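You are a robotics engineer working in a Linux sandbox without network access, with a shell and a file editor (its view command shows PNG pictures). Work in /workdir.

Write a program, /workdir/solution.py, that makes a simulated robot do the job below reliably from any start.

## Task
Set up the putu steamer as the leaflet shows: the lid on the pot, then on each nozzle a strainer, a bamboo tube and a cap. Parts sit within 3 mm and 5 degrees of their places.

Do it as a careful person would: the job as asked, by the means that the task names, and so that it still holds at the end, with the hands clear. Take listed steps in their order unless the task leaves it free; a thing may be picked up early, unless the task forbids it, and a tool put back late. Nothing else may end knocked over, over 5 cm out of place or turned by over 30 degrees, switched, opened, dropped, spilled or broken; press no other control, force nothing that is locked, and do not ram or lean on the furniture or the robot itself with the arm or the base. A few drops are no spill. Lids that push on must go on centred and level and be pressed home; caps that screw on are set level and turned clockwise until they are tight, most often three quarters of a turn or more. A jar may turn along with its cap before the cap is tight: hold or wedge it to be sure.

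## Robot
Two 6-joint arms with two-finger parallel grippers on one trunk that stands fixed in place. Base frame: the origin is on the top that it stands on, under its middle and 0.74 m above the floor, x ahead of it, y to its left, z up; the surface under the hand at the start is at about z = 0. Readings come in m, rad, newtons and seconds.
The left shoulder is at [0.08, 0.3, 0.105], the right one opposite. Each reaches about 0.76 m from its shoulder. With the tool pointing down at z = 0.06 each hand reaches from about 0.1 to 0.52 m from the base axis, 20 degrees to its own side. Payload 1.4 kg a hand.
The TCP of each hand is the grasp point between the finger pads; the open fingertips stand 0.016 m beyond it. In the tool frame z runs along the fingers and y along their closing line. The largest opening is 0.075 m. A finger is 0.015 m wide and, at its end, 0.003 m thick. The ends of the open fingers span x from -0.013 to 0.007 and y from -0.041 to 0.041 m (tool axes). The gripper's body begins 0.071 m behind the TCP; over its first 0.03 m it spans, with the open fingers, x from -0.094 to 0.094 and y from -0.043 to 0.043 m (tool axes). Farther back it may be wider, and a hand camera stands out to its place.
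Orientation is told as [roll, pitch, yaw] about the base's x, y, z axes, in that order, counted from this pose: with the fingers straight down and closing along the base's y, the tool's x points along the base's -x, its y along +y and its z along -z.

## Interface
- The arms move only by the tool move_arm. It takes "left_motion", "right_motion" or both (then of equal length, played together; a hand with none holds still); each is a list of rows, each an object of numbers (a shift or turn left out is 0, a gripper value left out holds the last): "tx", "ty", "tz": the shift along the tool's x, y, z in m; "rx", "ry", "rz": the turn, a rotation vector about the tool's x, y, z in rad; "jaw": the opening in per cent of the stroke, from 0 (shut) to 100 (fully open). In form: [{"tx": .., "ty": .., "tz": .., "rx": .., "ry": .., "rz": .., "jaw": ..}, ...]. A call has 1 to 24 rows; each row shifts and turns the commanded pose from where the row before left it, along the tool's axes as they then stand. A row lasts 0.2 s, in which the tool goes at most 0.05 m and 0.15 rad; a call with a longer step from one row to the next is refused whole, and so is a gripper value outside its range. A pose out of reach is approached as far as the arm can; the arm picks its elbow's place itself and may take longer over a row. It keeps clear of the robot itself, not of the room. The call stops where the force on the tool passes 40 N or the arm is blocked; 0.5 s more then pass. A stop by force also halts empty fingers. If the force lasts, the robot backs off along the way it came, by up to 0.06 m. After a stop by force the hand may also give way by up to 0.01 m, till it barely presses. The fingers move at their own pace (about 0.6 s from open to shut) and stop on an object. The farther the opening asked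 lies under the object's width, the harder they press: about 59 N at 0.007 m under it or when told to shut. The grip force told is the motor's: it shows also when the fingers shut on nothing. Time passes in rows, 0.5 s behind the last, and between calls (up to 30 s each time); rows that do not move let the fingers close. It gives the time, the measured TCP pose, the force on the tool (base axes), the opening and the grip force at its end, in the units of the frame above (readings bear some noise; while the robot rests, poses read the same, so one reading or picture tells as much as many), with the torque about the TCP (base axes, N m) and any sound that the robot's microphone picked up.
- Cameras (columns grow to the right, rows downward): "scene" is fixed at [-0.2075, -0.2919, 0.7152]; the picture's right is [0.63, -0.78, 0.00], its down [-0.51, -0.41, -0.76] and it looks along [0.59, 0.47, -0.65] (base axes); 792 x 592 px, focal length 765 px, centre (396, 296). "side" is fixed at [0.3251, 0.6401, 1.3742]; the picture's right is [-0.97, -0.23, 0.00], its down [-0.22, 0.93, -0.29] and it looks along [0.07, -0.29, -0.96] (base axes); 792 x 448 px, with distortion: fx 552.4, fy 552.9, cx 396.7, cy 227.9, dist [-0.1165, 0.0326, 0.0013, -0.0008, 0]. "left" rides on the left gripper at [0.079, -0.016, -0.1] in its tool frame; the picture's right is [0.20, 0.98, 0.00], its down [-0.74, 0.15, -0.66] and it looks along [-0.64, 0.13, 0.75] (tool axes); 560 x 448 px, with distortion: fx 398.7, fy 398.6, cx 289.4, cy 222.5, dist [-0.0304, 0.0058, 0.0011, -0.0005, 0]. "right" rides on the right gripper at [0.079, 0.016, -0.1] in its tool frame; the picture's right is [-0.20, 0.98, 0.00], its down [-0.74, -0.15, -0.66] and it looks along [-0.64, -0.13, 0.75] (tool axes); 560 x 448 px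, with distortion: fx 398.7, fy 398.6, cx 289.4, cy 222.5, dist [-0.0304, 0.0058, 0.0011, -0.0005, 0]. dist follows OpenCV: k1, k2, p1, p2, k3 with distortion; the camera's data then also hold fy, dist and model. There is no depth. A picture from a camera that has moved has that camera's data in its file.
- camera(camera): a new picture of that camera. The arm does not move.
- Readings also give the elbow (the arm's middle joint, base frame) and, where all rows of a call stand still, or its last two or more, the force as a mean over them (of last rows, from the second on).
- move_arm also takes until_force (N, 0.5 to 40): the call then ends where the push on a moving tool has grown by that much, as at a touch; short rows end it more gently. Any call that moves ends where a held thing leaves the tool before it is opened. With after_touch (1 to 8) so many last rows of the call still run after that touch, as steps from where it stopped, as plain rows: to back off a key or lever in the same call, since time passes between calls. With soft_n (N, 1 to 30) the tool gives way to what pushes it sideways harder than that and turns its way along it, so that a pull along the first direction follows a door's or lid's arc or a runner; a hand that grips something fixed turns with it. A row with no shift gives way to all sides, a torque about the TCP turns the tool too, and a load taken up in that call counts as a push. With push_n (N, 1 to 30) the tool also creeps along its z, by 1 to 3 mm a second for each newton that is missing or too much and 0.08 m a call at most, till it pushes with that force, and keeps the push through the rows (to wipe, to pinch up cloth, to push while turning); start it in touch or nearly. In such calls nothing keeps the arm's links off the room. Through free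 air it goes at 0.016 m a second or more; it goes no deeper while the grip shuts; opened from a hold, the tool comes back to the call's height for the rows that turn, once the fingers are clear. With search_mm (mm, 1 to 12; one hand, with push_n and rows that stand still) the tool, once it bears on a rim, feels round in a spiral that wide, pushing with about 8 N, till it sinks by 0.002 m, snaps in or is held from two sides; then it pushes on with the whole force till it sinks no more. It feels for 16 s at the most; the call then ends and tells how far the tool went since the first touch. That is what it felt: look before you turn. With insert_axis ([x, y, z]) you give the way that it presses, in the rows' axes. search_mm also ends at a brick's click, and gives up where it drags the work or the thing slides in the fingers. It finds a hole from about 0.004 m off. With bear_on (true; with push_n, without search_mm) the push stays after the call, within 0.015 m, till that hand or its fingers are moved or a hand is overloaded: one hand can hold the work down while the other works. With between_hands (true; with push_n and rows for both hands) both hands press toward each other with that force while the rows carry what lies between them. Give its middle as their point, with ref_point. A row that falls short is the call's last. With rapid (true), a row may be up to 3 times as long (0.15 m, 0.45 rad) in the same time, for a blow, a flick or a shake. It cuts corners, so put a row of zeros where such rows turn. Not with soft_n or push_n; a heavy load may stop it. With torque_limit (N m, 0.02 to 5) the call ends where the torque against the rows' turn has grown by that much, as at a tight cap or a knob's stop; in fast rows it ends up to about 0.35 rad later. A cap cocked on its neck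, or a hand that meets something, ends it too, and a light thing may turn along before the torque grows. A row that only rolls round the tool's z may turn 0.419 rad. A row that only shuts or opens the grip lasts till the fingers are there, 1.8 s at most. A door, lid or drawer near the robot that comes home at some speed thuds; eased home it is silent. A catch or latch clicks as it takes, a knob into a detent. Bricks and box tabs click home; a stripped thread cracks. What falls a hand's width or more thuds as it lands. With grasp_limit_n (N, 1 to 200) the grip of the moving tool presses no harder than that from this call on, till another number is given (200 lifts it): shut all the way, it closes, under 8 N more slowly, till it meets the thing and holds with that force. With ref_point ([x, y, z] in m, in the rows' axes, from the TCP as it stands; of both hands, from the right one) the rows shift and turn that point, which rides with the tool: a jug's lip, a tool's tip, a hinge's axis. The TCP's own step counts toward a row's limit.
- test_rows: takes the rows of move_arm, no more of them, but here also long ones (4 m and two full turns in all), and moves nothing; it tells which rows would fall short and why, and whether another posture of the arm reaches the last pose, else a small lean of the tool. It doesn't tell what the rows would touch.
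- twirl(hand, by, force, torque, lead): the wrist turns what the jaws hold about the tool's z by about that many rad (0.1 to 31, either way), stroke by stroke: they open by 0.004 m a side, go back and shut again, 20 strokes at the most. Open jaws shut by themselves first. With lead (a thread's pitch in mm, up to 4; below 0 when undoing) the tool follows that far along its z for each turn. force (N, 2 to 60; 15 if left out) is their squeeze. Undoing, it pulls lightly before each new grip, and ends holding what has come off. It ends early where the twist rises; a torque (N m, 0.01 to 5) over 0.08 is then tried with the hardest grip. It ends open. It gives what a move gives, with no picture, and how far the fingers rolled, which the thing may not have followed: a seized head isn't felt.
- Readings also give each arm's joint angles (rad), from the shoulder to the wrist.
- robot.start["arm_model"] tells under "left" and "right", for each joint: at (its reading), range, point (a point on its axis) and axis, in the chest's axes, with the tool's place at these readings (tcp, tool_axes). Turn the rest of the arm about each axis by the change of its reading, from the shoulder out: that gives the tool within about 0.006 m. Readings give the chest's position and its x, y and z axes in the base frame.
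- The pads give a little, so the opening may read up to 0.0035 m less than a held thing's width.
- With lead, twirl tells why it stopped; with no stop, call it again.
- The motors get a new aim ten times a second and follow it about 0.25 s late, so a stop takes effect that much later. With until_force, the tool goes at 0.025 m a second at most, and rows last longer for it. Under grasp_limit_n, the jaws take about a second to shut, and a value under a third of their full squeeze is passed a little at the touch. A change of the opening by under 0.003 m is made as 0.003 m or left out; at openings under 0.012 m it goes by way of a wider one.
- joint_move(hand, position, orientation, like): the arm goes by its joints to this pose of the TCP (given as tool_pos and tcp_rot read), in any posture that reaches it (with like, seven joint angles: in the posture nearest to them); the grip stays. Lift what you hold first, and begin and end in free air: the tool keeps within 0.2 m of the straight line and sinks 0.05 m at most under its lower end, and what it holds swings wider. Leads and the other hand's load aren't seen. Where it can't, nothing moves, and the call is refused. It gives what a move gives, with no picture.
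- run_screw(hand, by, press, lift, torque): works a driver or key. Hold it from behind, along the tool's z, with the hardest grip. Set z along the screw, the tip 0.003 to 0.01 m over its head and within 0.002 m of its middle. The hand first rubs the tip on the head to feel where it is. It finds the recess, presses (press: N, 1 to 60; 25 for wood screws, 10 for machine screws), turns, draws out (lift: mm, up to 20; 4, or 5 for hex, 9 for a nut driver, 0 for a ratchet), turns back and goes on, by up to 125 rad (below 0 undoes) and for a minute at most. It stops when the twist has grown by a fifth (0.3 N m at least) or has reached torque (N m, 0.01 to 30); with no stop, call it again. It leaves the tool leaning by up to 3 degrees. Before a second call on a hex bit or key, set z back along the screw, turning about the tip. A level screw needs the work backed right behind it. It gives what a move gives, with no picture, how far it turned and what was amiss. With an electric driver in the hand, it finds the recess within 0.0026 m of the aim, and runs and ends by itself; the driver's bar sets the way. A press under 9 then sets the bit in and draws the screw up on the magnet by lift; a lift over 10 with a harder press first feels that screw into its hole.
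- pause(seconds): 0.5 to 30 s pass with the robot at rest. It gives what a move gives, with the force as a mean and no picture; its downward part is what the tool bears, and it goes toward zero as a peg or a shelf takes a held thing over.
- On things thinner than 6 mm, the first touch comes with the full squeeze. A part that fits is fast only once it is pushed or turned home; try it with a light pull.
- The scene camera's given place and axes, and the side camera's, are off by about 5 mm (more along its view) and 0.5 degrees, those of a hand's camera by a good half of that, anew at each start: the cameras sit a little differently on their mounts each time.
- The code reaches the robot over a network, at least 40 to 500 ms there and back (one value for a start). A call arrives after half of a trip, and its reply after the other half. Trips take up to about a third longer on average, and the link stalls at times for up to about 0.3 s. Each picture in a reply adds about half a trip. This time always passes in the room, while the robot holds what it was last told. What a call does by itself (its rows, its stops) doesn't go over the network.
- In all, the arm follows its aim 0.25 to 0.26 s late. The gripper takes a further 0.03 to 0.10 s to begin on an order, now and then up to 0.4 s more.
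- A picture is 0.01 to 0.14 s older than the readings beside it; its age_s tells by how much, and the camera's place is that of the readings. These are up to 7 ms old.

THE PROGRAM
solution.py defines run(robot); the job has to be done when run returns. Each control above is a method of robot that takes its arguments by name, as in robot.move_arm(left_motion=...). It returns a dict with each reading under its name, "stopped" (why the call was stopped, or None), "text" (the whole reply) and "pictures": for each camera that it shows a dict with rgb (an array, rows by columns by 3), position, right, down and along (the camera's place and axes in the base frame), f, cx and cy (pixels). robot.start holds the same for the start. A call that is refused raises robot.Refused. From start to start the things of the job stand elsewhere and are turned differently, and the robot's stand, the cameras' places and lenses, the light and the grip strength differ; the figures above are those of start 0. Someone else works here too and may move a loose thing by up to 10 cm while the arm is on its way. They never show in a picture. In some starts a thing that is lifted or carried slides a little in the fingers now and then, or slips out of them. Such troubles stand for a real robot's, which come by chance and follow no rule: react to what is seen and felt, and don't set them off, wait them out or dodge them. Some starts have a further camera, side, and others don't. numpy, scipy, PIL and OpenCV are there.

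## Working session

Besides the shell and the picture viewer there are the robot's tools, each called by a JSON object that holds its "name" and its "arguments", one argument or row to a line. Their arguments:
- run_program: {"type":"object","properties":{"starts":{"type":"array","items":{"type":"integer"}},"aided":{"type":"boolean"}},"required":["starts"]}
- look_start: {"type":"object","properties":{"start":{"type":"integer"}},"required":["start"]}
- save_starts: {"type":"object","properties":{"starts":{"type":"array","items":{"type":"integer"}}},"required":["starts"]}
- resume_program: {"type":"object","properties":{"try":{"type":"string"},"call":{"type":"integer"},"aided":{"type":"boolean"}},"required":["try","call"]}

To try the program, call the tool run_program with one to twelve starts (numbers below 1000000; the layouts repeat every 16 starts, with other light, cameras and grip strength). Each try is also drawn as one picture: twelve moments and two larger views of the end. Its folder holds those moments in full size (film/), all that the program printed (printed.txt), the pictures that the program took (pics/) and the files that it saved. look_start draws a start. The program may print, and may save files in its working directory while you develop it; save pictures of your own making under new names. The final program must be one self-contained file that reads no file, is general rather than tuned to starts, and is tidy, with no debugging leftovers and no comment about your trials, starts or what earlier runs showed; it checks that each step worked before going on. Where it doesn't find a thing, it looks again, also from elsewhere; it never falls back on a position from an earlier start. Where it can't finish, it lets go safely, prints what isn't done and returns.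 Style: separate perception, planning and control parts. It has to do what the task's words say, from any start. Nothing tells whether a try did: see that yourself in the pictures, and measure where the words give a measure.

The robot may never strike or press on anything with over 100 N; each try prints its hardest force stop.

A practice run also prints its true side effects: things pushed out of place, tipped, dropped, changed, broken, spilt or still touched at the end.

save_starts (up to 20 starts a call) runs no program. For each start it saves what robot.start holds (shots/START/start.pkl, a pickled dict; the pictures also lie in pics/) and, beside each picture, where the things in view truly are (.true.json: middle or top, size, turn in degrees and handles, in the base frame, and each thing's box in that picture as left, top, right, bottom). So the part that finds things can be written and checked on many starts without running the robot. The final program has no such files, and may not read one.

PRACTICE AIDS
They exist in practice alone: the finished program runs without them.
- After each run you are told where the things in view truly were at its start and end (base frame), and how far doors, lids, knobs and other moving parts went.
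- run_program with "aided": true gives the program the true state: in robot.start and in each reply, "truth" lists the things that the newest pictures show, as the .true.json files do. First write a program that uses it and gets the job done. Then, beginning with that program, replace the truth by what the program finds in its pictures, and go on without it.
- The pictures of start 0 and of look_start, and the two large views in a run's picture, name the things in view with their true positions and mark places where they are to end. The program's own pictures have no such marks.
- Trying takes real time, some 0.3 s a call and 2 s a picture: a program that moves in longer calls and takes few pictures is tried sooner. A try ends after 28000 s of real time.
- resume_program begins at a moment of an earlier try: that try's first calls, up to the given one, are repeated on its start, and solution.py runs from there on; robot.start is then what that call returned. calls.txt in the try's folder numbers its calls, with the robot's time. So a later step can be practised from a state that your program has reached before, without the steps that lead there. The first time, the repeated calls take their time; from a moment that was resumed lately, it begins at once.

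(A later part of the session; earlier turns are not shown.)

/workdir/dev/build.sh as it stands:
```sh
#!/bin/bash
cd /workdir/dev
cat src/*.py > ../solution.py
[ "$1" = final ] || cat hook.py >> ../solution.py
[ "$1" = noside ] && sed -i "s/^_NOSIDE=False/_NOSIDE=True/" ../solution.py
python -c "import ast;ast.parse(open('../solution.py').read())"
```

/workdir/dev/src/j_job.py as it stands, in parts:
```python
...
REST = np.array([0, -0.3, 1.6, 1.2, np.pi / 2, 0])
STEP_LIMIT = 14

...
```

```bash
cd /workdir/dev; cat src/d_track.py src/f_world.py
```

```text
# ======================================================================================================
# Perception: pictures, and fitting a model to one
# ======================================================================================================

def reported_pose(data):
    return pose(data["position"], Rotation.from_matrix(np.c_[data["right"], data["down"], data["along"]]).as_matrix())


class Picture:
    """One camera picture, with the camera's lens and its pose as reported."""

    def __init__(self, data):
        self.rgb = np.asarray(data["rgb"], np.float32)
        self.height, self.width = self.rgb.shape[:2]
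        self.reported = reported_pose(data)
        self.focal = np.array([data["f"], data.get("fy") or data["f"]], float)
        self.centre = np.array([data["cx"], data["cy"]], float)
        self.distortion = np.zeros(5) if data.get("dist") is None else np.asarray(data["dist"], float)
        self.smooth = cv2.GaussianBlur(self.rgb, (0, 0), 0.8)
        self.slopes = colour_slopes(self.smooth)
        self.grain = max(float(np.percentile(np.sqrt(self.slopes[..., 2]), 35)), 0.4)
        self.directions = cv2.GaussianBlur(edge_directions(self.slopes, 5 * self.grain), (0, 0), 1.0)

    def project(self, points):
        """Pixels of points in the camera's frame; points that are far out of view get negative ones."""
        depth = np.maximum(points[..., 2], 1e-3)
        x, y = points[..., 0] / depth, points[..., 1] / depth
        k1, k2, p1, p2, k3 = self.distortion
        r2 = np.minimum(x * x + y * y, 2.0)
        gain = 1 + r2 * (k1 + r2 * (k2 + r2 * k3))
        bent = np.stack([x * gain + 2 * p1 * x * y + p2 * (r2 + 2 * x * x),
                         y * gain + 2 * p2 * x * y + p1 * (r2 + 2 * y * y)], axis=-1)
        return np.where(r2[..., None] < 2.0, bent * self.focal + self.centre, -1000.0)

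    def contains(self, pixels, border=2):
        return ((pixels >= border) & (pixels < [self.width - 1 - border, self.height - 1 - border])).all(axis=-1)

    def flow(self, frame, points):
        """How the pixels of a part's points change with a step of the part: points by 2 by 6."""
        seen = carry(frame, points)
        pixels = self.project(seen)
        lens = np.stack([self.project(seen + 1e-5 * axis) - pixels for axis in np.eye(3)], axis=-1) / 1e-5
        motion = np.concatenate([-skew(points), np.broadcast_to(np.eye(3), (len(points), 3, 3))], axis=2)
        return pixels, lens @ frame[:3, :3] @ motion


def sample(image, pixels):
    """An image's values at a two-dimensional array of pixels."""
    pixels = np.asarray(pixels, np.float32)
    return cv2.remap(image, pixels[..., 0], pixels[..., 1], cv2.INTER_LINEAR, borderMode=cv2.BORDER_CONSTANT)


def colour_slopes(image):
    """Per pixel, the squared colour gradient: its two double-angle parts and its size."""
    gx, gy = (cv2.Sobel(image, cv2.CV_32F, *order, scale=1 / 8) for order in ((1, 0), (0, 1)))
    xx, yy, xy = (gx * gx).sum(axis=2), (gy * gy).sum(axis=2), (gx * gy).sum(axis=2)
    return np.dstack([xx - yy, 2 * xy, xx + yy])


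def edge_directions(slopes, level):
    """Double-angle vectors across the edges, of length 1 where an edge is well above the level."""
    return slopes[..., :2] / (slopes[..., 2:] + np.float32(level ** 2))


def doubled(normals):
    return np.stack([normals[..., 0] ** 2 - normals[..., 1] ** 2, 2 * normals[..., 0] * normals[..., 1]], axis=-1)


class Fit:
    """A model's pose in a camera's frame, what the picture tells of it, and how well it bears it out."""

    def __init__(self, frame, information=np.zeros((6, 6)), support=0.0, count=0, spots=0):
        self.frame, self.information = frame, information
        self.support, self.count, self.spots = support, count, spots

    @property
    def merit(self):
        return self.support * self.count / (self.count + 30) + 0.02 * self.spots


class Tracker:
    """Fits a model's outline to the edges in one picture. `hidden` tells which points in the camera's
    frame other things cover."""

    def __init__(self, picture, model, hidden):
        self.picture, self.model, self.hidden = picture, model, hidden

    def outline(self, frame, spacing):
        """The pixels of the outline's points in view, their normals, and their flow with a step of the model."""
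        distance = np.linalg.norm(carry(frame, self.model.middle))
        points, tangents = self.model.outline(inverse(frame)[:3, 3], spacing * distance / self.picture.focal[0])
        pixels, flow = self.picture.flow(frame, points)
        along = unit(np.einsum("nij,nj->ni", flow[:, :, 3:], tangents))
        seen = self.picture.contains(pixels) & ~self.hidden(carry(frame, points))
        return pixels[seen], np.c_[along[:, 1], -along[:, 0]][seen], flow[seen]

    def guesses(self, expected, doubt):
        """Poses that span the ways in which the outline may be deformed, and how far it may have slid."""
        _, normals, flow = self.outline(expected, 6)
        if len(normals) < 8:
            return [], 0
        root = np.linalg.cholesky(doubt)
        motion = np.einsum("ni,nij->nj", normals, flow) @ root
        slide = np.linalg.lstsq(normals, motion, rcond=0.05)[0]
        _, sizes, modes = np.linalg.svd((motion - normals @ slide) / np.sqrt(len(normals)), full_matrices=False)
        for pitch in (1.5, 2, 3, 4, 6, 9, 15, 30):
            counts = np.rint(2.2 * sizes / pitch).astype(int)
            if np.prod(2 * counts + 1) <= 100:
                break
        grid = np.array(list(itertools.product(*[np.arange(-n, n + 1) * 2.2 / max(n, 1) for n in counts])))
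        grid = grid[np.linalg.norm(grid, axis=1) < 3.2]
        return expected @ nudge(grid @ modes @ root.T), np.clip(3 * np.linalg.norm(slide, 2), 3, 60)

    def search(self, guesses, reach, keep=2):
        """The best few of the guesses, each slid across the picture by up to `reach` pixels."""
        reach = int(reach)
        field = np.pad(self.picture.directions, ((reach, reach), (reach, reach), (0, 0)))
        size = 2 * reach + 1
        found = []
        for frame in guesses:
            pixels, normals, _ = self.outline(frame, 6)
            if len(pixels) < 8:
                continue
            total = np.zeros((size, size), np.float32)
            for (u, v), direction in zip(np.rint(pixels).astype(int), doubled(normals).astype(np.float32)):
                total += field[v:v + size, u:u + size] @ direction
            row, column = np.unravel_index(total.argmax(), total.shape)
            middle = carry(frame, self.model.middle)
            slid = middle + np.r_[(np.array([column, row]) - reach) / self.picture.focal * middle[2], 0]
            found.append((total.max() / (len(pixels) + 15), pose(rotation=aligning(middle, slid)) @ frame))
        return [frame for _, frame in sorted(found, key=lambda entry: -entry[0])[:keep]]

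    def edges(self, pixels, normals, width):
        """Along each normal, the offsets and strengths (0 to 1) of the edges that run with the outline."""
        offsets = np.arange(-width, width + 0.1, 0.5)
        slopes = sample(self.picture.slopes, pixels[:, None] + offsets[:, None] * normals[:, None])
        size = np.sqrt(np.maximum(np.einsum("nsk,nk->ns", slopes[..., :2], doubled(normals)), 0))
        before, here, after = size[:, :-2], size[:, 1:-1], size[:, 2:]
        peak = (here >= before) & (here > after)
        places = offsets[1:-1] + 0.25 * (before - after) / np.minimum(before - 2 * here + after, -1e-6)
        return np.where(peak, places, 0), peak * here ** 3 / (here ** 3 + (3.5 * self.picture.grain) ** 3)

    def refine(self, frame, expected, doubt, spots=None, rounds=((6, 2.0), (4, 1.2), (3, 0.7))):
        """Pulls the outline onto the edges; `doubt` is the covariance of a step from the expected pose."""
        prior = np.linalg.inv(doubt)
        for width, blur in rounds:
            pixels, normals, flow = self.outline(frame, 3)
            if len(pixels) < 12:
                return Fit(frame)
            motion = np.einsum("ni,nij->nj", normals, flow)
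            places, strengths = self.edges(pixels, normals, width)
            held_matrix, held_pull = prior, -prior @ step_between(expected, frame)
            if spots is not None:
                centres, flow = self.picture.flow(frame, spots[0])
                flow, miss = flow.reshape(-1, 6) / 0.3, (spots[1] - centres).ravel() / 0.3
                blind = across(flow[:, 2])
                held_matrix, held_pull = held_matrix + flow.T @ blind @ flow, held_pull + flow.T @ blind @ miss
            step = np.zeros(6)
            for spread in blur * np.array([1.4, 1.2, 1, 0.9, 0.8, 0.7]):
                likely = strengths * np.exp(-0.5 * ((places - (motion @ step)[:, None]) / spread) ** 2)
                share = likely / (likely.sum(axis=1, keepdims=True) + 0.15)
                weight = (strengths * share).sum(axis=1) / (spread + 0.3) ** 2
                target = (share * places).sum(axis=1) / (share.sum(axis=1) + 1e-9)
                matrix = motion.T @ (weight[:, None] * motion) + held_matrix
                step = np.linalg.solve(matrix, motion.T @ (weight * target) + held_pull)
            frame = frame @ nudge(step)
        close = np.abs(places - (motion @ step)[:, None]) < 0.9
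        support = float((strengths * close).max(axis=1).mean())
        return Fit(frame, matrix - prior, support, len(pixels), 0 if spots is None else len(spots[0]))

    def match_spots(self, frame):
        """The model slid onto its pattern of dark holes: the pose and the pairs of points and pixels, or None."""
        picture, spots = self.picture, self.model.spots
        middle = carry(frame, spots[0])
        radius = self.model.radius * picture.focal[0] / middle[2]
        centre = picture.project(middle)
        if radius < 20 or not picture.contains(centre):
            return None
        blobs = dark_blobs(picture.rgb[..., 0], centre, 1.3 * radius, 0.035 * radius)
        if len(blobs) < 9:
            return None
        best = (0, None)
        shifts = blobs[np.linalg.norm(blobs - centre, axis=1) < 0.3 * radius] - centre
        for yaw, shift in itertools.product(np.arange(0, 60, 4) * DEG, shifts):
            turned = frame @ standing([0, 0, 0], yaw)
            gaps = cdist(picture.project(carry(turned, spots)) + shift, blobs)
            score = np.exp(-0.5 * (gaps.min(axis=1) / (0.045 * radius)) ** 2).sum()
            if score > best[0]:
                best = (score, turned, gaps.argmin(axis=1), gaps.min(axis=1) < 0.09 * radius)
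        if best[0] < 7:
            return None
        _, turned, partner, good = best
        damping = np.diag(1 / np.square([0.1, 0.1, 1, 0.02, 0.02, 0.02]))
        for limit in (0.06 * radius, 0.035 * radius, 0.7):
            pixels, flow = picture.flow(turned, spots[good])
            flow = flow.reshape(-1, 6)
            miss = (blobs[partner[good]] - pixels).ravel()
            turned = turned @ nudge(np.linalg.solve(flow.T @ flow + 0.1 * damping, flow.T @ miss))
            gaps = cdist(picture.project(carry(turned, spots)), blobs)
            partner, good = gaps.argmin(axis=1), gaps.min(axis=1) < limit
            if good.sum() < 10:
                return None
        back = standing([0, 0, 0], step_between(frame, turned)[2])
        return turned @ inverse(back), (carry(back, spots[good]), blobs[partner[good]])

    def fit(self, expected, doubt):
        """The best fit near an expected pose; `doubt` is the covariance of a step from that pose."""
        best = Fit(expected)
        loose = 9 * doubt + np.diag(np.square([2 * DEG] * 3 + [2 * MM] * 3))
        for frame in self.search(*self.guesses(expected, doubt)):
            fit = self.refine(frame, expected, loose)
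            matched = self.match_spots(fit.frame) if len(self.model.spots) else None
            if matched:
                fit = self.refine(matched[0], expected, loose, matched[1], rounds=((3, 1.0), (3, 0.7)))
            if fit.merit > best.merit:
                best = fit
        return best


def across(direction):
    """The matrix that takes a direction's share out of vectors."""
    return np.eye(len(direction)) - np.outer(unit(direction), unit(direction))


def dark_blobs(channel, centre, reach, size):
    """The middles of small dark blobs around a pixel."""
    left, top = np.maximum(np.rint(centre - reach).astype(int), 0)
    patch = np.log(channel[top:int(centre[1] + reach) + 1, left:int(centre[0] + reach) + 1] + 10)
    smooth = cv2.GaussianBlur(patch, (0, 0), max(0.7 * size, 0.7))
    kernel = cv2.getStructuringElement(cv2.MORPH_ELLIPSE, (2 * int(2.5 * size) + 3,) * 2)
    depth = cv2.morphologyEx(smooth, cv2.MORPH_BLACKHAT, kernel)
    peaks = (depth >= cv2.dilate(depth, np.ones((5, 5), np.uint8))) & (depth > 0.07)
    half = int(1.8 * size + 1.5)
    across, down = np.meshgrid(*[np.arange(-half, half + 1)] * 2)
    blobs = []
    for row, column in np.argwhere(peaks[half:-half, half:-half]) + half:
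        window = depth[row - half:row + half + 1, column - half:column + half + 1] - 0.45 * depth[row, column]
        labels = cv2.connectedComponents((window > 0).astype(np.uint8), connectivity=4)[1]
        weight = window * (labels == labels[half, half])
        blobs.append([left + column + (weight * across).sum() / weight.sum(),
                      top + row + (weight * down).sum() / weight.sum()])
    return np.array(blobs).reshape(-1, 2)


# ======================================================================================================
# Perception: what is known of the arms, the cameras and the things
# ======================================================================================================

def spreads(tilt, yaw, flat, height):
    """The spread of a step [turn, shift], from degrees and mm."""
    return np.array([tilt * DEG, tilt * DEG, yaw * DEG, flat * MM, flat * MM, height * MM])


class Belief:
    """A Kalman filter over small corrections, which are handed out in blocks."""

    def __init__(self):
        self.mean, self.covariance = np.zeros(0), np.zeros((0, 0))

    def add(self, spread):
        block = slice(len(self.mean), len(self.mean) + len(spread))
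        self.mean, self.covariance = np.pad(self.mean, (0, len(spread))), np.pad(self.covariance, (0, len(spread)))
        self.fade(block, 0, spread)
        return block

    def fade(self, block, keep, spread):
        """Keeps a share of a block's values and adds new doubt to them."""
        keep = np.broadcast_to(keep, len(spread))
        self.mean[block] *= keep
        self.covariance[block] *= keep[:, None]
        self.covariance[:, block] *= keep
        self.covariance[block, block] += np.diag(np.square(spread))

    def linear(self, function, state):
        values = function(state + 1e-6 * np.eye(len(state) + 1, len(state), -1))
        return values[0], (values[1:] - values[0]).T / 1e-6

    def predict(self, frame_of):
        """A pose that depends on the state, and the covariance of a step from it."""
        frame = frame_of(self.mean)
        slope = self.linear(lambda states: step_between(frame, frame_of(states)), self.mean)[1]
        return frame, slope @ self.covariance @ slope.T + 1e-12 * np.eye(6)

    def observe(self, miss_of, information, gate=np.inf):
        """Takes in that a function of the state is zero, unless that is too unlikely. Tells whether it did."""
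        sizes, directions = np.linalg.eigh(information)
        root = np.sqrt(np.maximum(sizes, 0))[:, None] * directions.T
        state = self.mean
        for _ in range(2):
            miss, slope = (root @ value for value in self.linear(miss_of, state))
            miss = miss + slope @ (self.mean - state)
            weight = np.linalg.inv(slope @ self.covariance @ slope.T + np.eye(len(miss)))
            gain = self.covariance @ slope.T @ weight
            state = self.mean - gain @ miss
        self.surprise = miss @ weight @ miss
        if self.surprise > gate:
            return False
        self.mean = state
        self.covariance = self.covariance - gain @ slope @ self.covariance
        self.covariance = (self.covariance + self.covariance.T) / 2
        return True


class Arm:
    """One arm's readings, and how its true posture differs from them: by offsets of the joints, their
    sag under load, their play, the footing of the arm and the seat of its camera."""

    PLAY = DEG * np.array([0.15, 0.07, 0.07, 0.1, 0.12, 0.15])
    SAG = DEG * np.array([0, 0.15, 0.2, 0.4, 0.4, 0.4])

    def __init__(self, side, belief, start):
        self.side, self.belief, self.model = side, belief, ArmModel(side)
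        self.offsets = belief.add(np.full(6, 2 * DEG))
        self.sag = belief.add(self.SAG + 1e-6)
        self.play = belief.add(self.PLAY)
        self.footing = belief.add(spreads(0.4, 0.4, 2.5, 2))
        self.seat = belief.add(spreads(0.35, 0.35, 3.2, 3.2))
        self.fingers_seen = False
        self.load = 0.0
        self.opening = start[side + "_finger_gap"]
        self.joints = self.model.solve(read_pose(start, side))
        self.mount = inverse(read_pose(start, side)) @ reported_pose(start["pictures"][side])

    def note(self, reading):
        """Takes in a new reading of the tool's pose."""
        joints = self.model.solve(reading)
        if np.isnan(joints).any():
            return
        moved = np.abs(joints - self.joints)
        keep = np.exp(-moved / 0.02 - moved.sum() / 0.3)
        self.belief.fade(self.play, keep, self.PLAY * np.sqrt(1 - keep ** 2))
        self.belief.fade(self.offsets, 1, 0.03 * DEG * np.sqrt(moved))
        self.joints = joints

    def errors(self, joints, state):
        sag = (self.SAG + state[..., self.sag]) * self.model.torques(joints, self.load)
        return state[..., self.offsets] + state[..., self.play] + sag

    def root(self, state):
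        foot = self.model.origin * [1, 1, 0]
        return pose(foot) @ nudge(state[..., self.footing]) @ pose(-foot)

    def tool(self, joints=None, state=None):
        """The tool's true pose at these readings of the joints, or at the last ones."""
        joints = self.joints if joints is None else joints
        state = self.belief.mean if state is None else state
        return self.root(state) @ self.model.tool(joints + self.errors(joints, state))

    def frame(self, state=None):
        return self.tool(state=state)

    def lens(self, state=None):
        """The camera's pose in the tool's frame."""
        return self.mount @ nudge((self.belief.mean if state is None else state)[..., self.seat])

    def solve(self, tool):
        """The readings of the joints at which the tool truly has one or many poses."""
        state = self.belief.mean
        joints = true = self.model.solve(inverse(self.root(state)) @ tool)
        for _ in range(2):
            joints = true - self.errors(joints, state)
        return joints

    def outline(self, joints, opening):
        state = self.belief.mean
        centres, radii = self.model.outline(joints + self.errors(joints, state), opening)
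        return carry(self.root(state), centres), radii

    def beads(self):
        return Beads(np.column_stack(self.outline(self.joints, self.opening)))


def read_pose(reply, side):
    return pose(reply[side + "_tool_pos"], Rotation.from_euler("xyz", reply[side + "_tcp_rot"]).as_matrix() @ TOOL_DOWN)


class Thing:
    """One part: its pose in the room, or in the frame of the arm or the thing that carries it."""

    def __init__(self, part, belief, frame, spread, block=None):
        self.part, self.belief = part, belief
        self.block = block or belief.add(spread)
        self.confirmed = False
        self.misses = 0
        self.seat = None
        self.put(frame, spread)

    def put(self, frame, spread, carrier=None):
        """Starts afresh from a pose in the room."""
        self.anchor = inverse(carrier.frame()) @ frame if carrier else frame
        self.belief.fade(self.block, 0, spread)
        self.carrier = carrier

    def local(self, state=None):
        return self.anchor @ nudge((self.belief.mean if state is None else state)[..., self.block])

    def frame(self, state=None):
        return self.carrier.frame(state) @ self.local(state) if self.carrier else self.local(state)

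    @property
    def position(self):
        return self.frame()[:3, 3]

    @contextlib.contextmanager
    def imagined(self, frame):
        """Lets a loose thing have another pose for a while."""
        anchor = self.anchor
        self.anchor = frame @ inverse(self.local()) @ anchor
        try:
            yield
        finally:
            self.anchor = anchor

    def loosen(self, spread):
        self.belief.fade(self.block, 1, spread)

    def level(self, height):
        """Takes in that the thing stands upright at a height on what carries it."""
        def miss(states):
            local = self.local(states)
            return local[..., 2, [0, 1, 3]] - [0, 0, height]

        self.belief.observe(miss, np.diag(1 / np.square([0.15 * DEG, 0.15 * DEG, 0.3 * MM])))


class World:
    """The arms, the fixed cameras, the parts that have been found and the leaflet."""

    def __init__(self, start):
        self.belief = Belief()
        self.arms = {side: Arm(side, self.belief, start) for side in ("left", "right")}
        self.fixed = {name: (reported_pose(data), self.belief.add(spreads(0.7, 0.7, 7, 14)))
                      for name, data in start["pictures"].items() if name not in self.arms}
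        self.scratch = self.belief.add(np.zeros(6))
        self.things = []
        self.footprints = [arm.model.origin for arm in self.arms.values()]
        self.leaflet = None

    def camera(self, name, state=None):
        state = self.belief.mean if state is None else state
        if name in self.arms:
            return self.arms[name].tool(state=state) @ self.arms[name].lens(state)
        reported, block = self.fixed[name]
        return reported @ nudge(state[..., block])

    def held(self, arm):
        return next((thing for thing in self.things if thing.carrier is arm), None)

    def of(self, part):
        return [thing for thing in self.things if thing.part is part]

    def loose(self, part):
        return [thing for thing in self.of(part) if not thing.carrier]

    def forget(self, thing):
        """Drops a thing, and all that it carries."""
        self.things = [other for other in self.things if other is not thing]
        for other in [other for other in self.things if other.carrier is thing]:
            self.forget(other)

    def bodies(self, without=()):
        """The things and the leaflet, as pairs of a shape and its pose."""
        pairs = [(thing.part, thing.frame()) for thing in self.things if thing not in without]
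        return pairs + ([] if self.leaflet is None or LEAFLET in without else [(LEAFLET, self.leaflet)])
```

```bash
cd /workdir/dev; cat src/g_view.py src/g_wsight.py hook.py rep.py
```

```text
# ======================================================================================================
# Perception: finding and following the things in a picture
# ======================================================================================================

COLOURS = {  # log(red / green) and log(blue / green), counted from those of the table top
    "table": ((0.02, 0), (-0.15, -0.05)),
    "grey": ((0.31, 0.03), (0.37, -0.12), (0.47, -0.02)),
    "bamboo": ((0.36, -0.55), (0.37, -0.75), (0.4, -1.0), (0.3, -1.3)),
    "brass": ((0.54, -0.68), (0.58, -0.95), (0.6, -1.25)),
    "wood": ((0.66, -0.22), (0.75, -0.36), (0.87, -0.62))}
LIKENESS = {"bamboo": {"brass": 0.5}, "brass": {"bamboo": 0.5}}
GROUND = np.stack(np.meshgrid(np.arange(-0.1, 0.95, 4 * MM), np.arange(-0.6, 0.85, 4 * MM), [0.0]), -1).reshape(-1, 3)
GROUND = GROUND[np.hypot(GROUND[:, 0] - 0.06, np.abs(GROUND[:, 1]) - 0.3) < 0.85]


class Palette:
    """Sorts one camera's pixels by colour, taking the table top as the measure of its colour cast."""

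    def __init__(self):
        self.table = np.array([-0.34, -0.07])

    def sort(self, picture):
        levels = np.log(picture.smooth + 4)
        hues = levels[..., ::2] - levels[..., 1:2]
        some = hues[::4, ::4].reshape(-1, 2)
        for reach in (0.2, 0.12, 0.08):
            alike = some[(np.abs(some - self.table) < reach).all(axis=1) & (some[:, 0] < -0.16)]
            if len(alike) > 0.06 * len(some):
                self.table = np.median(alike, axis=0)
        hues = hues - self.table.astype(np.float32)
        gaps = [np.minimum.reduce([(hues[..., 0] - a) ** 2 + (hues[..., 1] - b) ** 2 for a, b in shades])
                for shades in COLOURS.values()]
        return np.argmin(gaps, axis=0)


def patch_points(part, frames, eye):
    """Points that an eye sees inside and just outside the coloured patch of a part at these poses."""
    angles = DEG * np.array([0, 35, 65, 82, 90, 98, 115, 145, 180, -145, -115, -98, -90, -82, -65, -35])
    rise = np.clip(0.5 - 2 * np.cos(angles), 0, 1)
    low, high = part.patch
    local = carry(inverse(frames), eye)
    facing = frames @ standing([0, 0, 0], np.arctan2(local[..., 1], local[..., 0]))

    def ring(radius, share):
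        heights = (low + high) / 2 + share * (rise - 0.5) * (high - low)
        return carry(facing, np.c_[radius * np.cos(angles), radius * np.sin(angles), heights])

    inside = np.concatenate([ring(0.8 * part.radius, 0.95), ring(0.4 * part.radius, 0.5)], axis=-2)
    return inside, ring(1.05 * part.radius + 5 * MM, 1)


class View:
    """One picture set in the world, which it updates."""

    def __init__(self, world, name, picture, palette):
        self.world, self.name, self.picture = world, name, picture
        self.arm = world.arms.get(name)
        self.classes = palette.sort(picture)
        self.fits = {}
        self.robot = [(Beads(STAND_BEADS), np.eye(4), 8 * MM)]
        for arm in world.arms.values():
            if arm is not self.arm:
                self.robot.append((arm.beads(), np.eye(4), 12 * MM))

    def camera(self, state=None):
        return self.world.camera(self.name, state)

    def covers(self, without):
        """All that may be in the way of the camera: shapes, their poses and their margins."""
        covers = self.robot + [(shape, frame, 1.5 * MM if isinstance(shape, Part) else 10 * MM)
                               for shape, frame in self.world.bodies(without)]
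        if self.arm:
            shapes = self.arm.model.fingers(self.arm.opening) + [PALM]
            covers += [(shape, self.arm.tool(), 1 * MM) for shape in shapes]
        return covers

    def hider(self, without=(), around=None, reach=0.0):
        """A test for which points in the camera's frame are covered; it is quicker near a given place."""
        camera = self.camera()
        covers = [(shape, inverse(frame) @ camera, margin) for shape, frame, margin in self.covers(without)]
        if around is not None:
            covers = [(shape, lens, margin) for shape, lens, margin in covers
                      if shape.hides(carry(lens, around[None]), lens[:3, 3], margin + reach)[0]]

        def hidden(points):
            near = points.reshape(-1, 3) - 4 * MM * unit(points.reshape(-1, 3))
            found = np.zeros(len(near), bool)
            for shape, lens, margin in covers:
                found |= shape.hides(carry(lens, near), lens[:3, 3], margin)
            return found.reshape(points.shape[:-1])
        return hidden

    def shows(self, colour, points):
        """How like a colour the pixels of some points in the camera's frame are, from 0 to 1."""
        alike = {colour: 1.0, **LIKENESS.get(colour, {})}
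        pixels = np.rint(self.picture.project(points)).astype(int)
        rows, columns = pixels[..., 1].clip(0, self.picture.height - 1), pixels[..., 0].clip(0, self.picture.width - 1)
        return np.array([alike.get(name, 0.0) for name in COLOURS])[self.classes[rows, columns]]

    def share(self, colour, points, hidden=None):
        """For each group of points, the share that is in view and the share of these that shows a colour."""
        seen = self.picture.contains(self.picture.project(points))
        if hidden:
            seen = seen & ~hidden(points)
        return seen.mean(axis=-1), (seen * self.shows(colour, points)).sum(axis=-1) / (seen.sum(axis=-1) + 0.1)

    def brightness(self, points):
        return sample(self.picture.smooth[..., 1], self.picture.project(points).reshape(-1, points.shape[-2], 2))

    # --- following known things ---

    def expect(self, thing):
        """A thing's pose in the camera's frame, its covariance, and how far off it may be at the most."""
        expected, doubt = self.world.belief.predict(lambda states: inverse(self.camera(states)) @ thing.frame(states))
        return expected, doubt, 3 * np.sqrt(np.linalg.eigvalsh(doubt[3:, 3:])[-1])

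    def match(self, part, expected, doubt, hidden):
        """A part's fit near a pose, if edges and colour bear it out."""
        fit = self.last = Tracker(self.picture, part, hidden).fit(expected, doubt)
        in_view, coloured = self.share(part.colour, patch_points(part, fit.frame, np.zeros(3))[0], hidden)
        return fit if fit.support > part.support and fit.count >= 20 and in_view > 0.25 and coloured > 0.55 else None

    def follow(self, thing):
        """Looks for a thing where it should be. Tells whether it is "seen", "gone", "missed" or "hidden"."""
        part = thing.part
        expected, doubt, scatter = self.expect(thing)
        middle = carry(expected, part.middle)
        twins = [np.linalg.norm(other.position - thing.position) for other in self.world.of(part) if other is not thing]
        if (middle[2] < 0.02 or not self.picture.contains(self.picture.project(middle), -150)
                or scatter > max(0.7 * min(twins, default=1.0), part.radius)):
            return "hidden"
        hidden = self.hider([thing], middle, np.hypot(part.radius, part.height / 2) + scatter)
        if self.share(part.colour, patch_points(part, expected, np.zeros(3))[0], hidden)[0] < 0.15:
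            return "hidden"
        fit = self.match(part, expected, doubt, hidden)
        if fit and (thing.confirmed or fit.support > part.support + 0.1) and self.take(thing, fit):
            return "seen"
        in_view, coloured = self.share(part.colour, patch_points(part, expected, np.zeros(3))[0], hidden)
        if in_view > 0.5 and coloured < 0.15 and scatter < 1.2 * part.radius:
            return "gone"
        return "missed" if in_view > 0.75 and middle[2] < 0.45 else "hidden"

    def take(self, thing, fit):
        """Lets a fit correct the thing's pose and the camera's, once a hand's camera has seen the thing."""
        def miss(states):
            return step_between(fit.frame, inverse(self.camera(states)) @ thing.frame(states))

        if self.arm or thing.confirmed:
            if not self.world.belief.observe(miss, fit.information / (1 + fit.count / 150), gate=40):
                return False
            if not thing.confirmed:
                self.world.footprints.append(thing.position)
            thing.confirmed = True
        self.fits[thing] = fit
        return True

    def measure_seat(self):
        """Finds out from the open fingers how the hand's camera really sits."""
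        def tool(states):
            return inverse(self.arm.lens(states))

        fingers = Wire(FINGER_EDGES * [1, self.arm.model.sign, 1])
        fit = Tracker(self.picture, fingers, lambda points: np.zeros(len(points), bool)).fit(
            *self.world.belief.predict(tool))
        if fit.support > 0.75:
            doubt = inverse(fit.information + 1e-6 * np.eye(6)) + np.diag(np.square(spreads(0.2, 0.2, 0.4, 0.4)))
            self.arm.fingers_seen = self.world.belief.observe(lambda states: step_between(fit.frame, tool(states)),
                                                              inverse(doubt), gate=40)

    # --- finding new things ---

    def candidates(self, part, level, unseen):
        """Places at a height where the picture shows a patch of the part's colour and outline, the best first."""
        camera = self.camera()
        lens = inverse(camera)
        feet = GROUND[::1 if part.radius < 0.05 else 3] + [0, 0, level]
        tops = carry(lens, feet + [0, 0, part.patch.mean()])
        steep = camera[2, 3] - level - part.patch.mean() > 0.3 * np.linalg.norm(tops, axis=1)
        feet = feet[steep & self.picture.contains(self.picture.project(tops)) & (self.shows(part.colour, tops) > 0)]
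        if self.world.leaflet is not None:
            feet = feet[LEAFLET.distance(carry(inverse(self.world.leaflet), feet + part.middle)) > 0.5 * part.radius]
        inside, outside = patch_points(part, lens @ standing(feet), np.zeros(3))
        rough = self.share(part.colour, inside)[1] - 0.6 * self.share(part.colour, outside)[1]
        order = [index for index in np.argsort(-rough)[:600] if rough[index] > 0.42]
        feet, inside, outside = feet[order], inside[order], outside[order]
        hidden = self.hider(unseen)
        in_view, coloured = self.share(part.colour, inside, hidden)
        around, spilt = self.share(part.colour, outside, hidden)
        ground = self.share("table" if level == 0 else "grey", outside, hidden)[1]
        scores = (coloured - spilt + 0.1 * in_view) * (in_view > 0.6) * (around > 0.5) * (ground > 0.35)
        found = []
        for index in np.argsort(-scores):
            if scores[index] > 0.62 and all(flat_distance(feet[index], foot) > 1.6 * part.radius for foot in found):
                found.append(feet[index])
        return found[:part.count + 2]

    def knob_agrees(self, part, frame, hidden):
        """Tells the lid from the pot: the middle of the disc is in view, and dark on the lid alone."""
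        if part not in (LID, POT):
            return True
        middle = carry(frame, np.vstack([circle(radius, 12) for radius in (0.008, 0.016, 0.024)]) + [0, 0, part.patch[1]])
        plate = self.brightness(carry(frame, circle(0.04, 24) + [0, 0, part.patch[1]]))
        dark = self.brightness(middle).min() / (np.median(plate) + 1)
        return self.share("grey", middle, hidden)[0] > 0.9 and (dark < 0.6) == (part is LID)

    def discover(self, part, level=0.0):
        """Adds the things of a kind that the picture shows upright at a height and that aren't known yet."""
        world = self.world
        unseen = [thing for thing in world.things if thing not in self.fits and not thing.carrier]
        for foot in self.candidates(part, level, unseen):
            slack = 3 + 5 * np.linalg.norm(foot - self.camera()[:3, 3]) + 40 * part.radius
            spread = spreads(0.1, 28 if part.period else 0.01, slack, 0.3)
            expected, doubt, scatter = self.expect(Thing(part, world.belief, standing(foot), spread, world.scratch))
            rivals = [other for other in world.of(part)
                      if np.linalg.norm(other.position - foot) < part.radius + scatter / 2]
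            hidden = self.hider(unseen, carry(expected, part.middle), np.hypot(part.radius, part.height / 2) + scatter)
            fit = all(other in unseen for other in rivals) and self.match(part, expected, doubt, hidden)
            if not fit or fit.support < part.support + 0.1 or not self.knob_agrees(part, fit.frame, hidden):
                continue
            if not self.arm and any(other.confirmed and not other.misses for other in rivals):
                for other in rivals:
                    other.misses += 1
                continue
            spread = spreads(0.1, 5 if part.period else 0.01, 50 if self.arm else 2 * slack, 0.3)
            thing = Thing(part, world.belief, standing(foot, yaw_of(self.camera() @ fit.frame)), spread)
            if self.take(thing, fit):
                world.things = [other for other in world.things if other not in rivals] + [thing]

    # --- the leaflet ---

    def leaflet_scores(self, frames):
        """How well the leaflet's face at these poses covers print, with the table top before it."""
        corners = MM * LEAFLET_FACE
        shares = np.array(list(itertools.product(np.linspace(0.03, 0.97, 7), (0.04, 0.35, 0.65, 0.95))))
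        face = corners[0] + shares @ [corners[1] - corners[0], corners[3] - corners[0]]
        front = np.linspace(corners[0], corners[1], 9) + [0, -0.02, 0]
        frames = inverse(self.camera()) @ frames
        face, front = carry(frames, face), carry(frames, front)
        in_view, bare = self.share("table", face)
        edges = cv2.blur(np.minimum(np.linalg.norm(self.picture.directions, axis=2), 0.3), (9, 9)) / 0.3
        printed = sample(edges, self.picture.project(face)).sum(axis=1) / (in_view * face.shape[1] + 6)
        facing = carry(inverse(frames), np.zeros(3)) @ np.cross(corners[1] - corners[0], corners[3] - corners[0]) > 0
        return (printed - 2 * bare + 0.5 * self.share("table", front)[1]) * facing * (in_view > 0.3)

    def find_leaflet(self):
        """The leaflet's pose and how well the picture bears it out; it stands facing the work."""
        places = np.array(list(itertools.product(np.arange(0.2, 0.95, 0.025), np.arange(-0.7, 0.8, 0.025), [0])))
        inward = np.arctan2(0.15 - places[:, 1], 0.3 - places[:, 0]) + np.pi / 2
        frames = standing(places, inward + np.arange(-60, 61, 10)[:, None] * DEG).reshape(-1, 4, 4)
        frames = frames[np.argsort(-self.leaflet_scores(frames))[:40]]
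        for size in (1.0, 0.5):
            steps = size * np.array(list(itertools.product((-0.02, 0, 0.02), (-0.012, 0, 0.012), (-0.08, 0, 0.08))))
            frames = (frames[:, None] @ standing(steps * [1, 1, 0], steps[:, 2])).reshape(-1, 4, 4)
            frames = frames[np.argsort(-self.leaflet_scores(frames))[:40]]
        best, lens = Fit(np.eye(4)), inverse(self.camera())
        doubt = np.diag(np.square([0.7 * DEG, 0.7 * DEG, 2.5 * DEG, 25 * MM, 12 * MM, 6 * MM]))
        tracker = Tracker(self.picture, LEAFLET_EDGES, self.hider([LEAFLET]))
        for frame in frames[::13]:
            fit = tracker.fit(lens @ frame, doubt)
            best = fit if fit.merit > best.merit else best
        found = self.camera() @ best.frame
        return standing(found[:3, 3] * [1, 1, 0], yaw_of(found)), best.merit


SEARCH_GRID = GROUND[(np.rint(GROUND[:, :2] / (4 * MM)) % 8 == 0).all(axis=1) & (GROUND[:, 0] > 0.05)] + [0, 0, 0.01]


def rank(thing):
    return PARTS.index(thing.part)


class Sight:
    """Takes pictures and keeps the world up to date with them."""

    def __init__(self, robot, world):
        self.robot, self.world = robot, world
        self.palettes = {name: Palette() for name in robot.start["pictures"]}
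        self.leaflet_merit = 0.0
        self.promise = np.zeros(len(SEARCH_GRID))
        self.suspect([0.4, 0.1, 0], 0.3)

    def suspect(self, place, reach):
        """Marks the table around a place as worth searching."""
        self.promise += np.exp(-0.5 * (np.linalg.norm(SEARCH_GRID - place, axis=1) / reach) ** 2) / reach ** 2

    def look(self, name, data=None):
        """Takes in a camera's picture, a new one unless it is given. Returns a verdict on each thing."""
        world, arm = self.world, self.world.arms.get(name)
        picture = Picture(data or self.robot.camera(camera=name)["pictures"][name])
        if arm:
            arm.note(picture.reported @ inverse(arm.mount))
        view = View(world, name, picture, self.palettes[name])
        if arm and not arm.fingers_seen and arm.opening > FULL_OPENING - 1 * MM:
            view.measure_seat()
        if not arm and self.leaflet_merit < 0.7:
            frame, merit = view.find_leaflet()
            if merit > max(self.leaflet_merit, 0.5):
                world.leaflet, self.leaflet_merit = frame, merit
        verdicts = {thing: self.update(view, thing) for thing in sorted(world.things, key=rank)}
        for part in PARTS:
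            if not self.knows_all(part):
                view.discover(part)
            self.weed(part, view)
        ground = carry(inverse(view.camera()), SEARCH_GRID)
        self.promise *= 1 - (0.7 if arm else 0.2) * view.share("table", ground[:, None], view.hider())[0] * (
            np.linalg.norm(ground, axis=1) < (0.5 if arm else 2))
        return verdicts

    def look_round(self):
        """Looks through all fixed cameras."""
        for name in self.world.fixed:
            self.look(name)

    def update(self, view, thing):
        """Follows a thing; where it doesn't fit, it may have been pushed a little or have slid in the fingers."""
        verdict = view.follow(thing)
        if verdict == "missed" and view.arm:
            self.world.belief.fade(view.arm.offsets, 1, np.full(6, 0.1 * DEG))
            yaw = 20 if thing.part.period else 0
            thing.loosen(spreads(7, yaw, 5, 5) if thing.carrier else spreads(0, yaw, 8, 0))
            verdict = view.follow(thing)
        if verdict == "seen" and (view.arm or not thing.carrier):
            thing.misses = 0
        elif verdict in ("missed", "gone"):
            thing.misses += 1
            if not thing.carrier and (verdict == "gone" or thing.misses > 3):
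                self.lose(thing)
        return verdict

    def lose(self, thing):
        self.suspect(thing.position * [1, 1, 0], 0.1)
        self.world.forget(thing)

    def knows_all(self, part):
        sure = [thing for thing in self.world.of(part) if thing.carrier or thing.confirmed and not thing.misses]
        return len(sure) >= part.count

    def weed(self, part, view):
        """Drops the sightings of a kind of part that are ruled out by surer ones."""
        sure = [thing for thing in self.world.of(part) if thing.carrier or thing.confirmed and thing in view.fits]
        for thing in self.world.loose(part):
            if thing not in sure and (len(sure) >= part.count or not thing.confirmed and self.knows_all(part)):
                self.world.forget(thing)


# ---------------- development hook ----------------
import pickle as _pk, io as _io, time as _tm, traceback as _tb, os as _os
_CONST={n:globals()[n] for n in ('POT','LID','STRAINER','TUBE','CAP','LEAFLET')}
class _P(_pk.Pickler):
    def persistent_id(s,o):
        if isinstance(o,type) and globals().get(o.__name__) is o and o.__module__==World.__module__: return o.__name__
        for n,v in _CONST.items():
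            if o is v: return n
def _dumps(o):
    b=_io.BytesIO(); _P(b).dump(o); return b.getvalue()
_NOSIDE=False
_L={'f':None,'n':0,'t':0,'truth':[],'calls':0}
def _log(*a): print(*a,file=_L['f'],flush=True)
_NAME={'putu pot':POT,'nozzle lid':LID,'brass strainer':STRAINER,'bamboo tube':TUBE,'wooden cap':CAP}
def _v(x,k=1e3,n=1): return '['+' '.join(f'{a*k:.{n}f}' for a in np.ravel(x))+']'
class _R:
    def __init__(s,r):
        s.r=r; s.start=r.start; s.Refused=r.Refused
        if _NOSIDE: s.start=dict(r.start,pictures={k:v for k,v in r.start['pictures'].items() if k!='side'})
    def __getattr__(s,name):
        def f(**k):
            _L['calls']+=1; r=getattr(s.r,name)(**k)
            if 'time_s' in r: _L['t']=r['time_s']
            if name=='camera': _L['truth']=r.get('truth',[])
            _L['reply']=r
            return r
        return f
def _err(th):
    c=carry(th.frame(),th.part.middle); T=[t for t in _L['truth'] if _NAME.get(t['name']) is th.part]
    if not T: return ''
    t=min(T,key=lambda t:np.linalg.norm(c-t['centre'])); return _v(c-t['centre'],n=0)+(f"t{t['tilt']:.0f}" if t.get('tilt') else '')
_look=Sight.look
def _look2(s,name,data=None):
    if data is None: data=s.robot.camera(camera=name)['pictures'][name]
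    else: _L['truth']=s.robot.start.get('truth',[])
    _L['n']+=1; _L['v']=[]; t0=_tm.process_time()
    open(f"looks/{_L['n']:03d}.pkl",'wb').write(_dumps(dict(name=name,data=data,world=s.world,palettes=s.palettes,truth=_L['truth'],merit=s.leaflet_merit,sight={k:v for k,v in s.__dict__.items() if k!='robot'})))
    old=list(s.world.things); r=_look(s,name,data)
    _log(f"  #{_L['n']} {name} c{_L['calls']} {_tm.process_time()-t0:.1f}s",*[f'{a}{_err(th) if r.get(th)=="seen" else ""}' for th,a in _L['v']],*[f'NEW:{th.part.name[:3]}{_v(th.position,1,2)}{_err(th)}' for th in s.world.things if th not in old],*[f'DEL:{th.part.name[:3]}{_v(th.position,1,2)}' for th in old if th not in s.world.things])
    return r
Sight.look=_look2
_follow=View.follow
def _follow2(s,th):
    s.last=None; s.world.belief.surprise=-1; r=_follow(s,th); f=s.last
    if f is not None and (r!='hidden' or s.arm and f.count>20) or r=='gone':
        _L['v'].append((th,f"{th.part.name[:3]}{'*' if isinstance(th.carrier,Arm) else ''}:{'' if r=='seen' else r.upper()}"+(f"{f.support:.2f}"+(f"s{f.spots}" if f.spots else '')+(f"x{s.world.belief.surprise:.0f}" if s.world.belief.surprise>15 else '') if f else '')))
    return r
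View.follow=_follow2
_call=Hand.call
def _call2(s,control,**k):
    r=_call(s,control,**k); a=s.arm; rows=k.get(a.side+'_motion',[]); rp=_L['reply']
    e='' if s.told is None else _v((a.model.tool(s.order(a.joints)-s.trim)-a.model.tool(s.told-s.trim))[:3,3])
    T=a.tool(); _log(f"    c{_L['calls']} {_L['t']:.0f}s {a.side[0]} {control[0]}{len(rows)} at{_v(T[:3,3],n=1)} t{np.degrees(np.arctan2(-T[2,0],-T[2,2])):.0f} err{e} F{_v(rp[a.side+'_wrist_force'],1,0)} gap{a.opening*1e3:.1f}",r or '')
    return r
Hand.call=_call2
_miss=Seat.miss
def _miss2(s,th):
    r=_miss(s,th); _log(f'      miss {_v((inverse(standing(s.frame()[:3,3]))@th.frame())[:3,3])} lean {r[2]/DEG:.1f}'); return r
Seat.miss=_miss2
def _wrap(cls,name):
    f=getattr(cls,name)
    def g(s,*a,**k):
        _log(f"{name}",*[f'{x.part.name}{_v(x.position,1,3)}' for x in a if isinstance(x,Thing)],*[x.name for x in a if isinstance(x,Part)],*[f'seat{x.nozzle}' for x in a if isinstance(x,Seat)],f"(cpu {_tm.process_time()-_L['t0']:.0f})")
        return f(s,*a,**k)
    setattr(cls,name,g)
for _n,_f in list(Job.__dict__.items()):
    if callable(_f) and _n not in ('__init__','placed','next_step','check','watch','do','grips','direct_plan','survey','switch_to') and not isinstance(_f,staticmethod): _wrap(Job,_n)
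_init=Trouble.__init__
def _init2(s,*a): _init(s,*a); _log('TROUBLE',*a)
Trouble.__init__=_init2
_run=run
def run(robot):
    _os.makedirs('looks',exist_ok=True); _L.update(f=open('log.txt','w'),n=0,calls=0,t0=_tm.process_time())
    try: _run(_R(robot))
    except BaseException: _log(_tb.format_exc()); raise
import sys,glob,re
for d in sorted(glob.glob(f'/workdir/runs/{sys.argv[1]}_*'),key=lambda d:int(d.split('start')[1])):
    L=open(d+'/log.txt').read().split('\n'); P=open(d+'/printed.txt').read()
    t=[l for l in L if l.startswith('    c')]
    print('==',d.split('/')[-1],'placed',P.count('is in its place'),P.strip().split('\n')[-1][:80],'|',t[-1].split()[:2] if t else '','looks',sum(l.startswith('  #') for l in L))
    last=''
    for i,l in enumerate(L):
        if re.match(r'(take|put|release|survey|rest|relocate|drag|right|stand)',l): last=l.split('(')[0]
        if l.startswith('TROUBLE') or 'Error' in l or re.search(r'\*:(MISSED|GONE|HIDDEN)',l): print('   ',i+1,last,'|',l[:170] if not l.startswith('  #') else l.split()[0]+' '+re.search(r'\S+\*:\S+',l).group(0))
```

```bash
cd /workdir/dev; sed -i 's/^STEP_LIMIT = 14/STEP_LIMIT = 16/' src/j_job.py; ./build.sh; ls /workdir/runs | tail -8; df -h /workdir | tail -1
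```

```text
007_start16
008_start0
009_start2
009_start3
009_start4
009_start6
009_start7
009_start8
/dev/vda        252G  3.1G   79G   4% /
```

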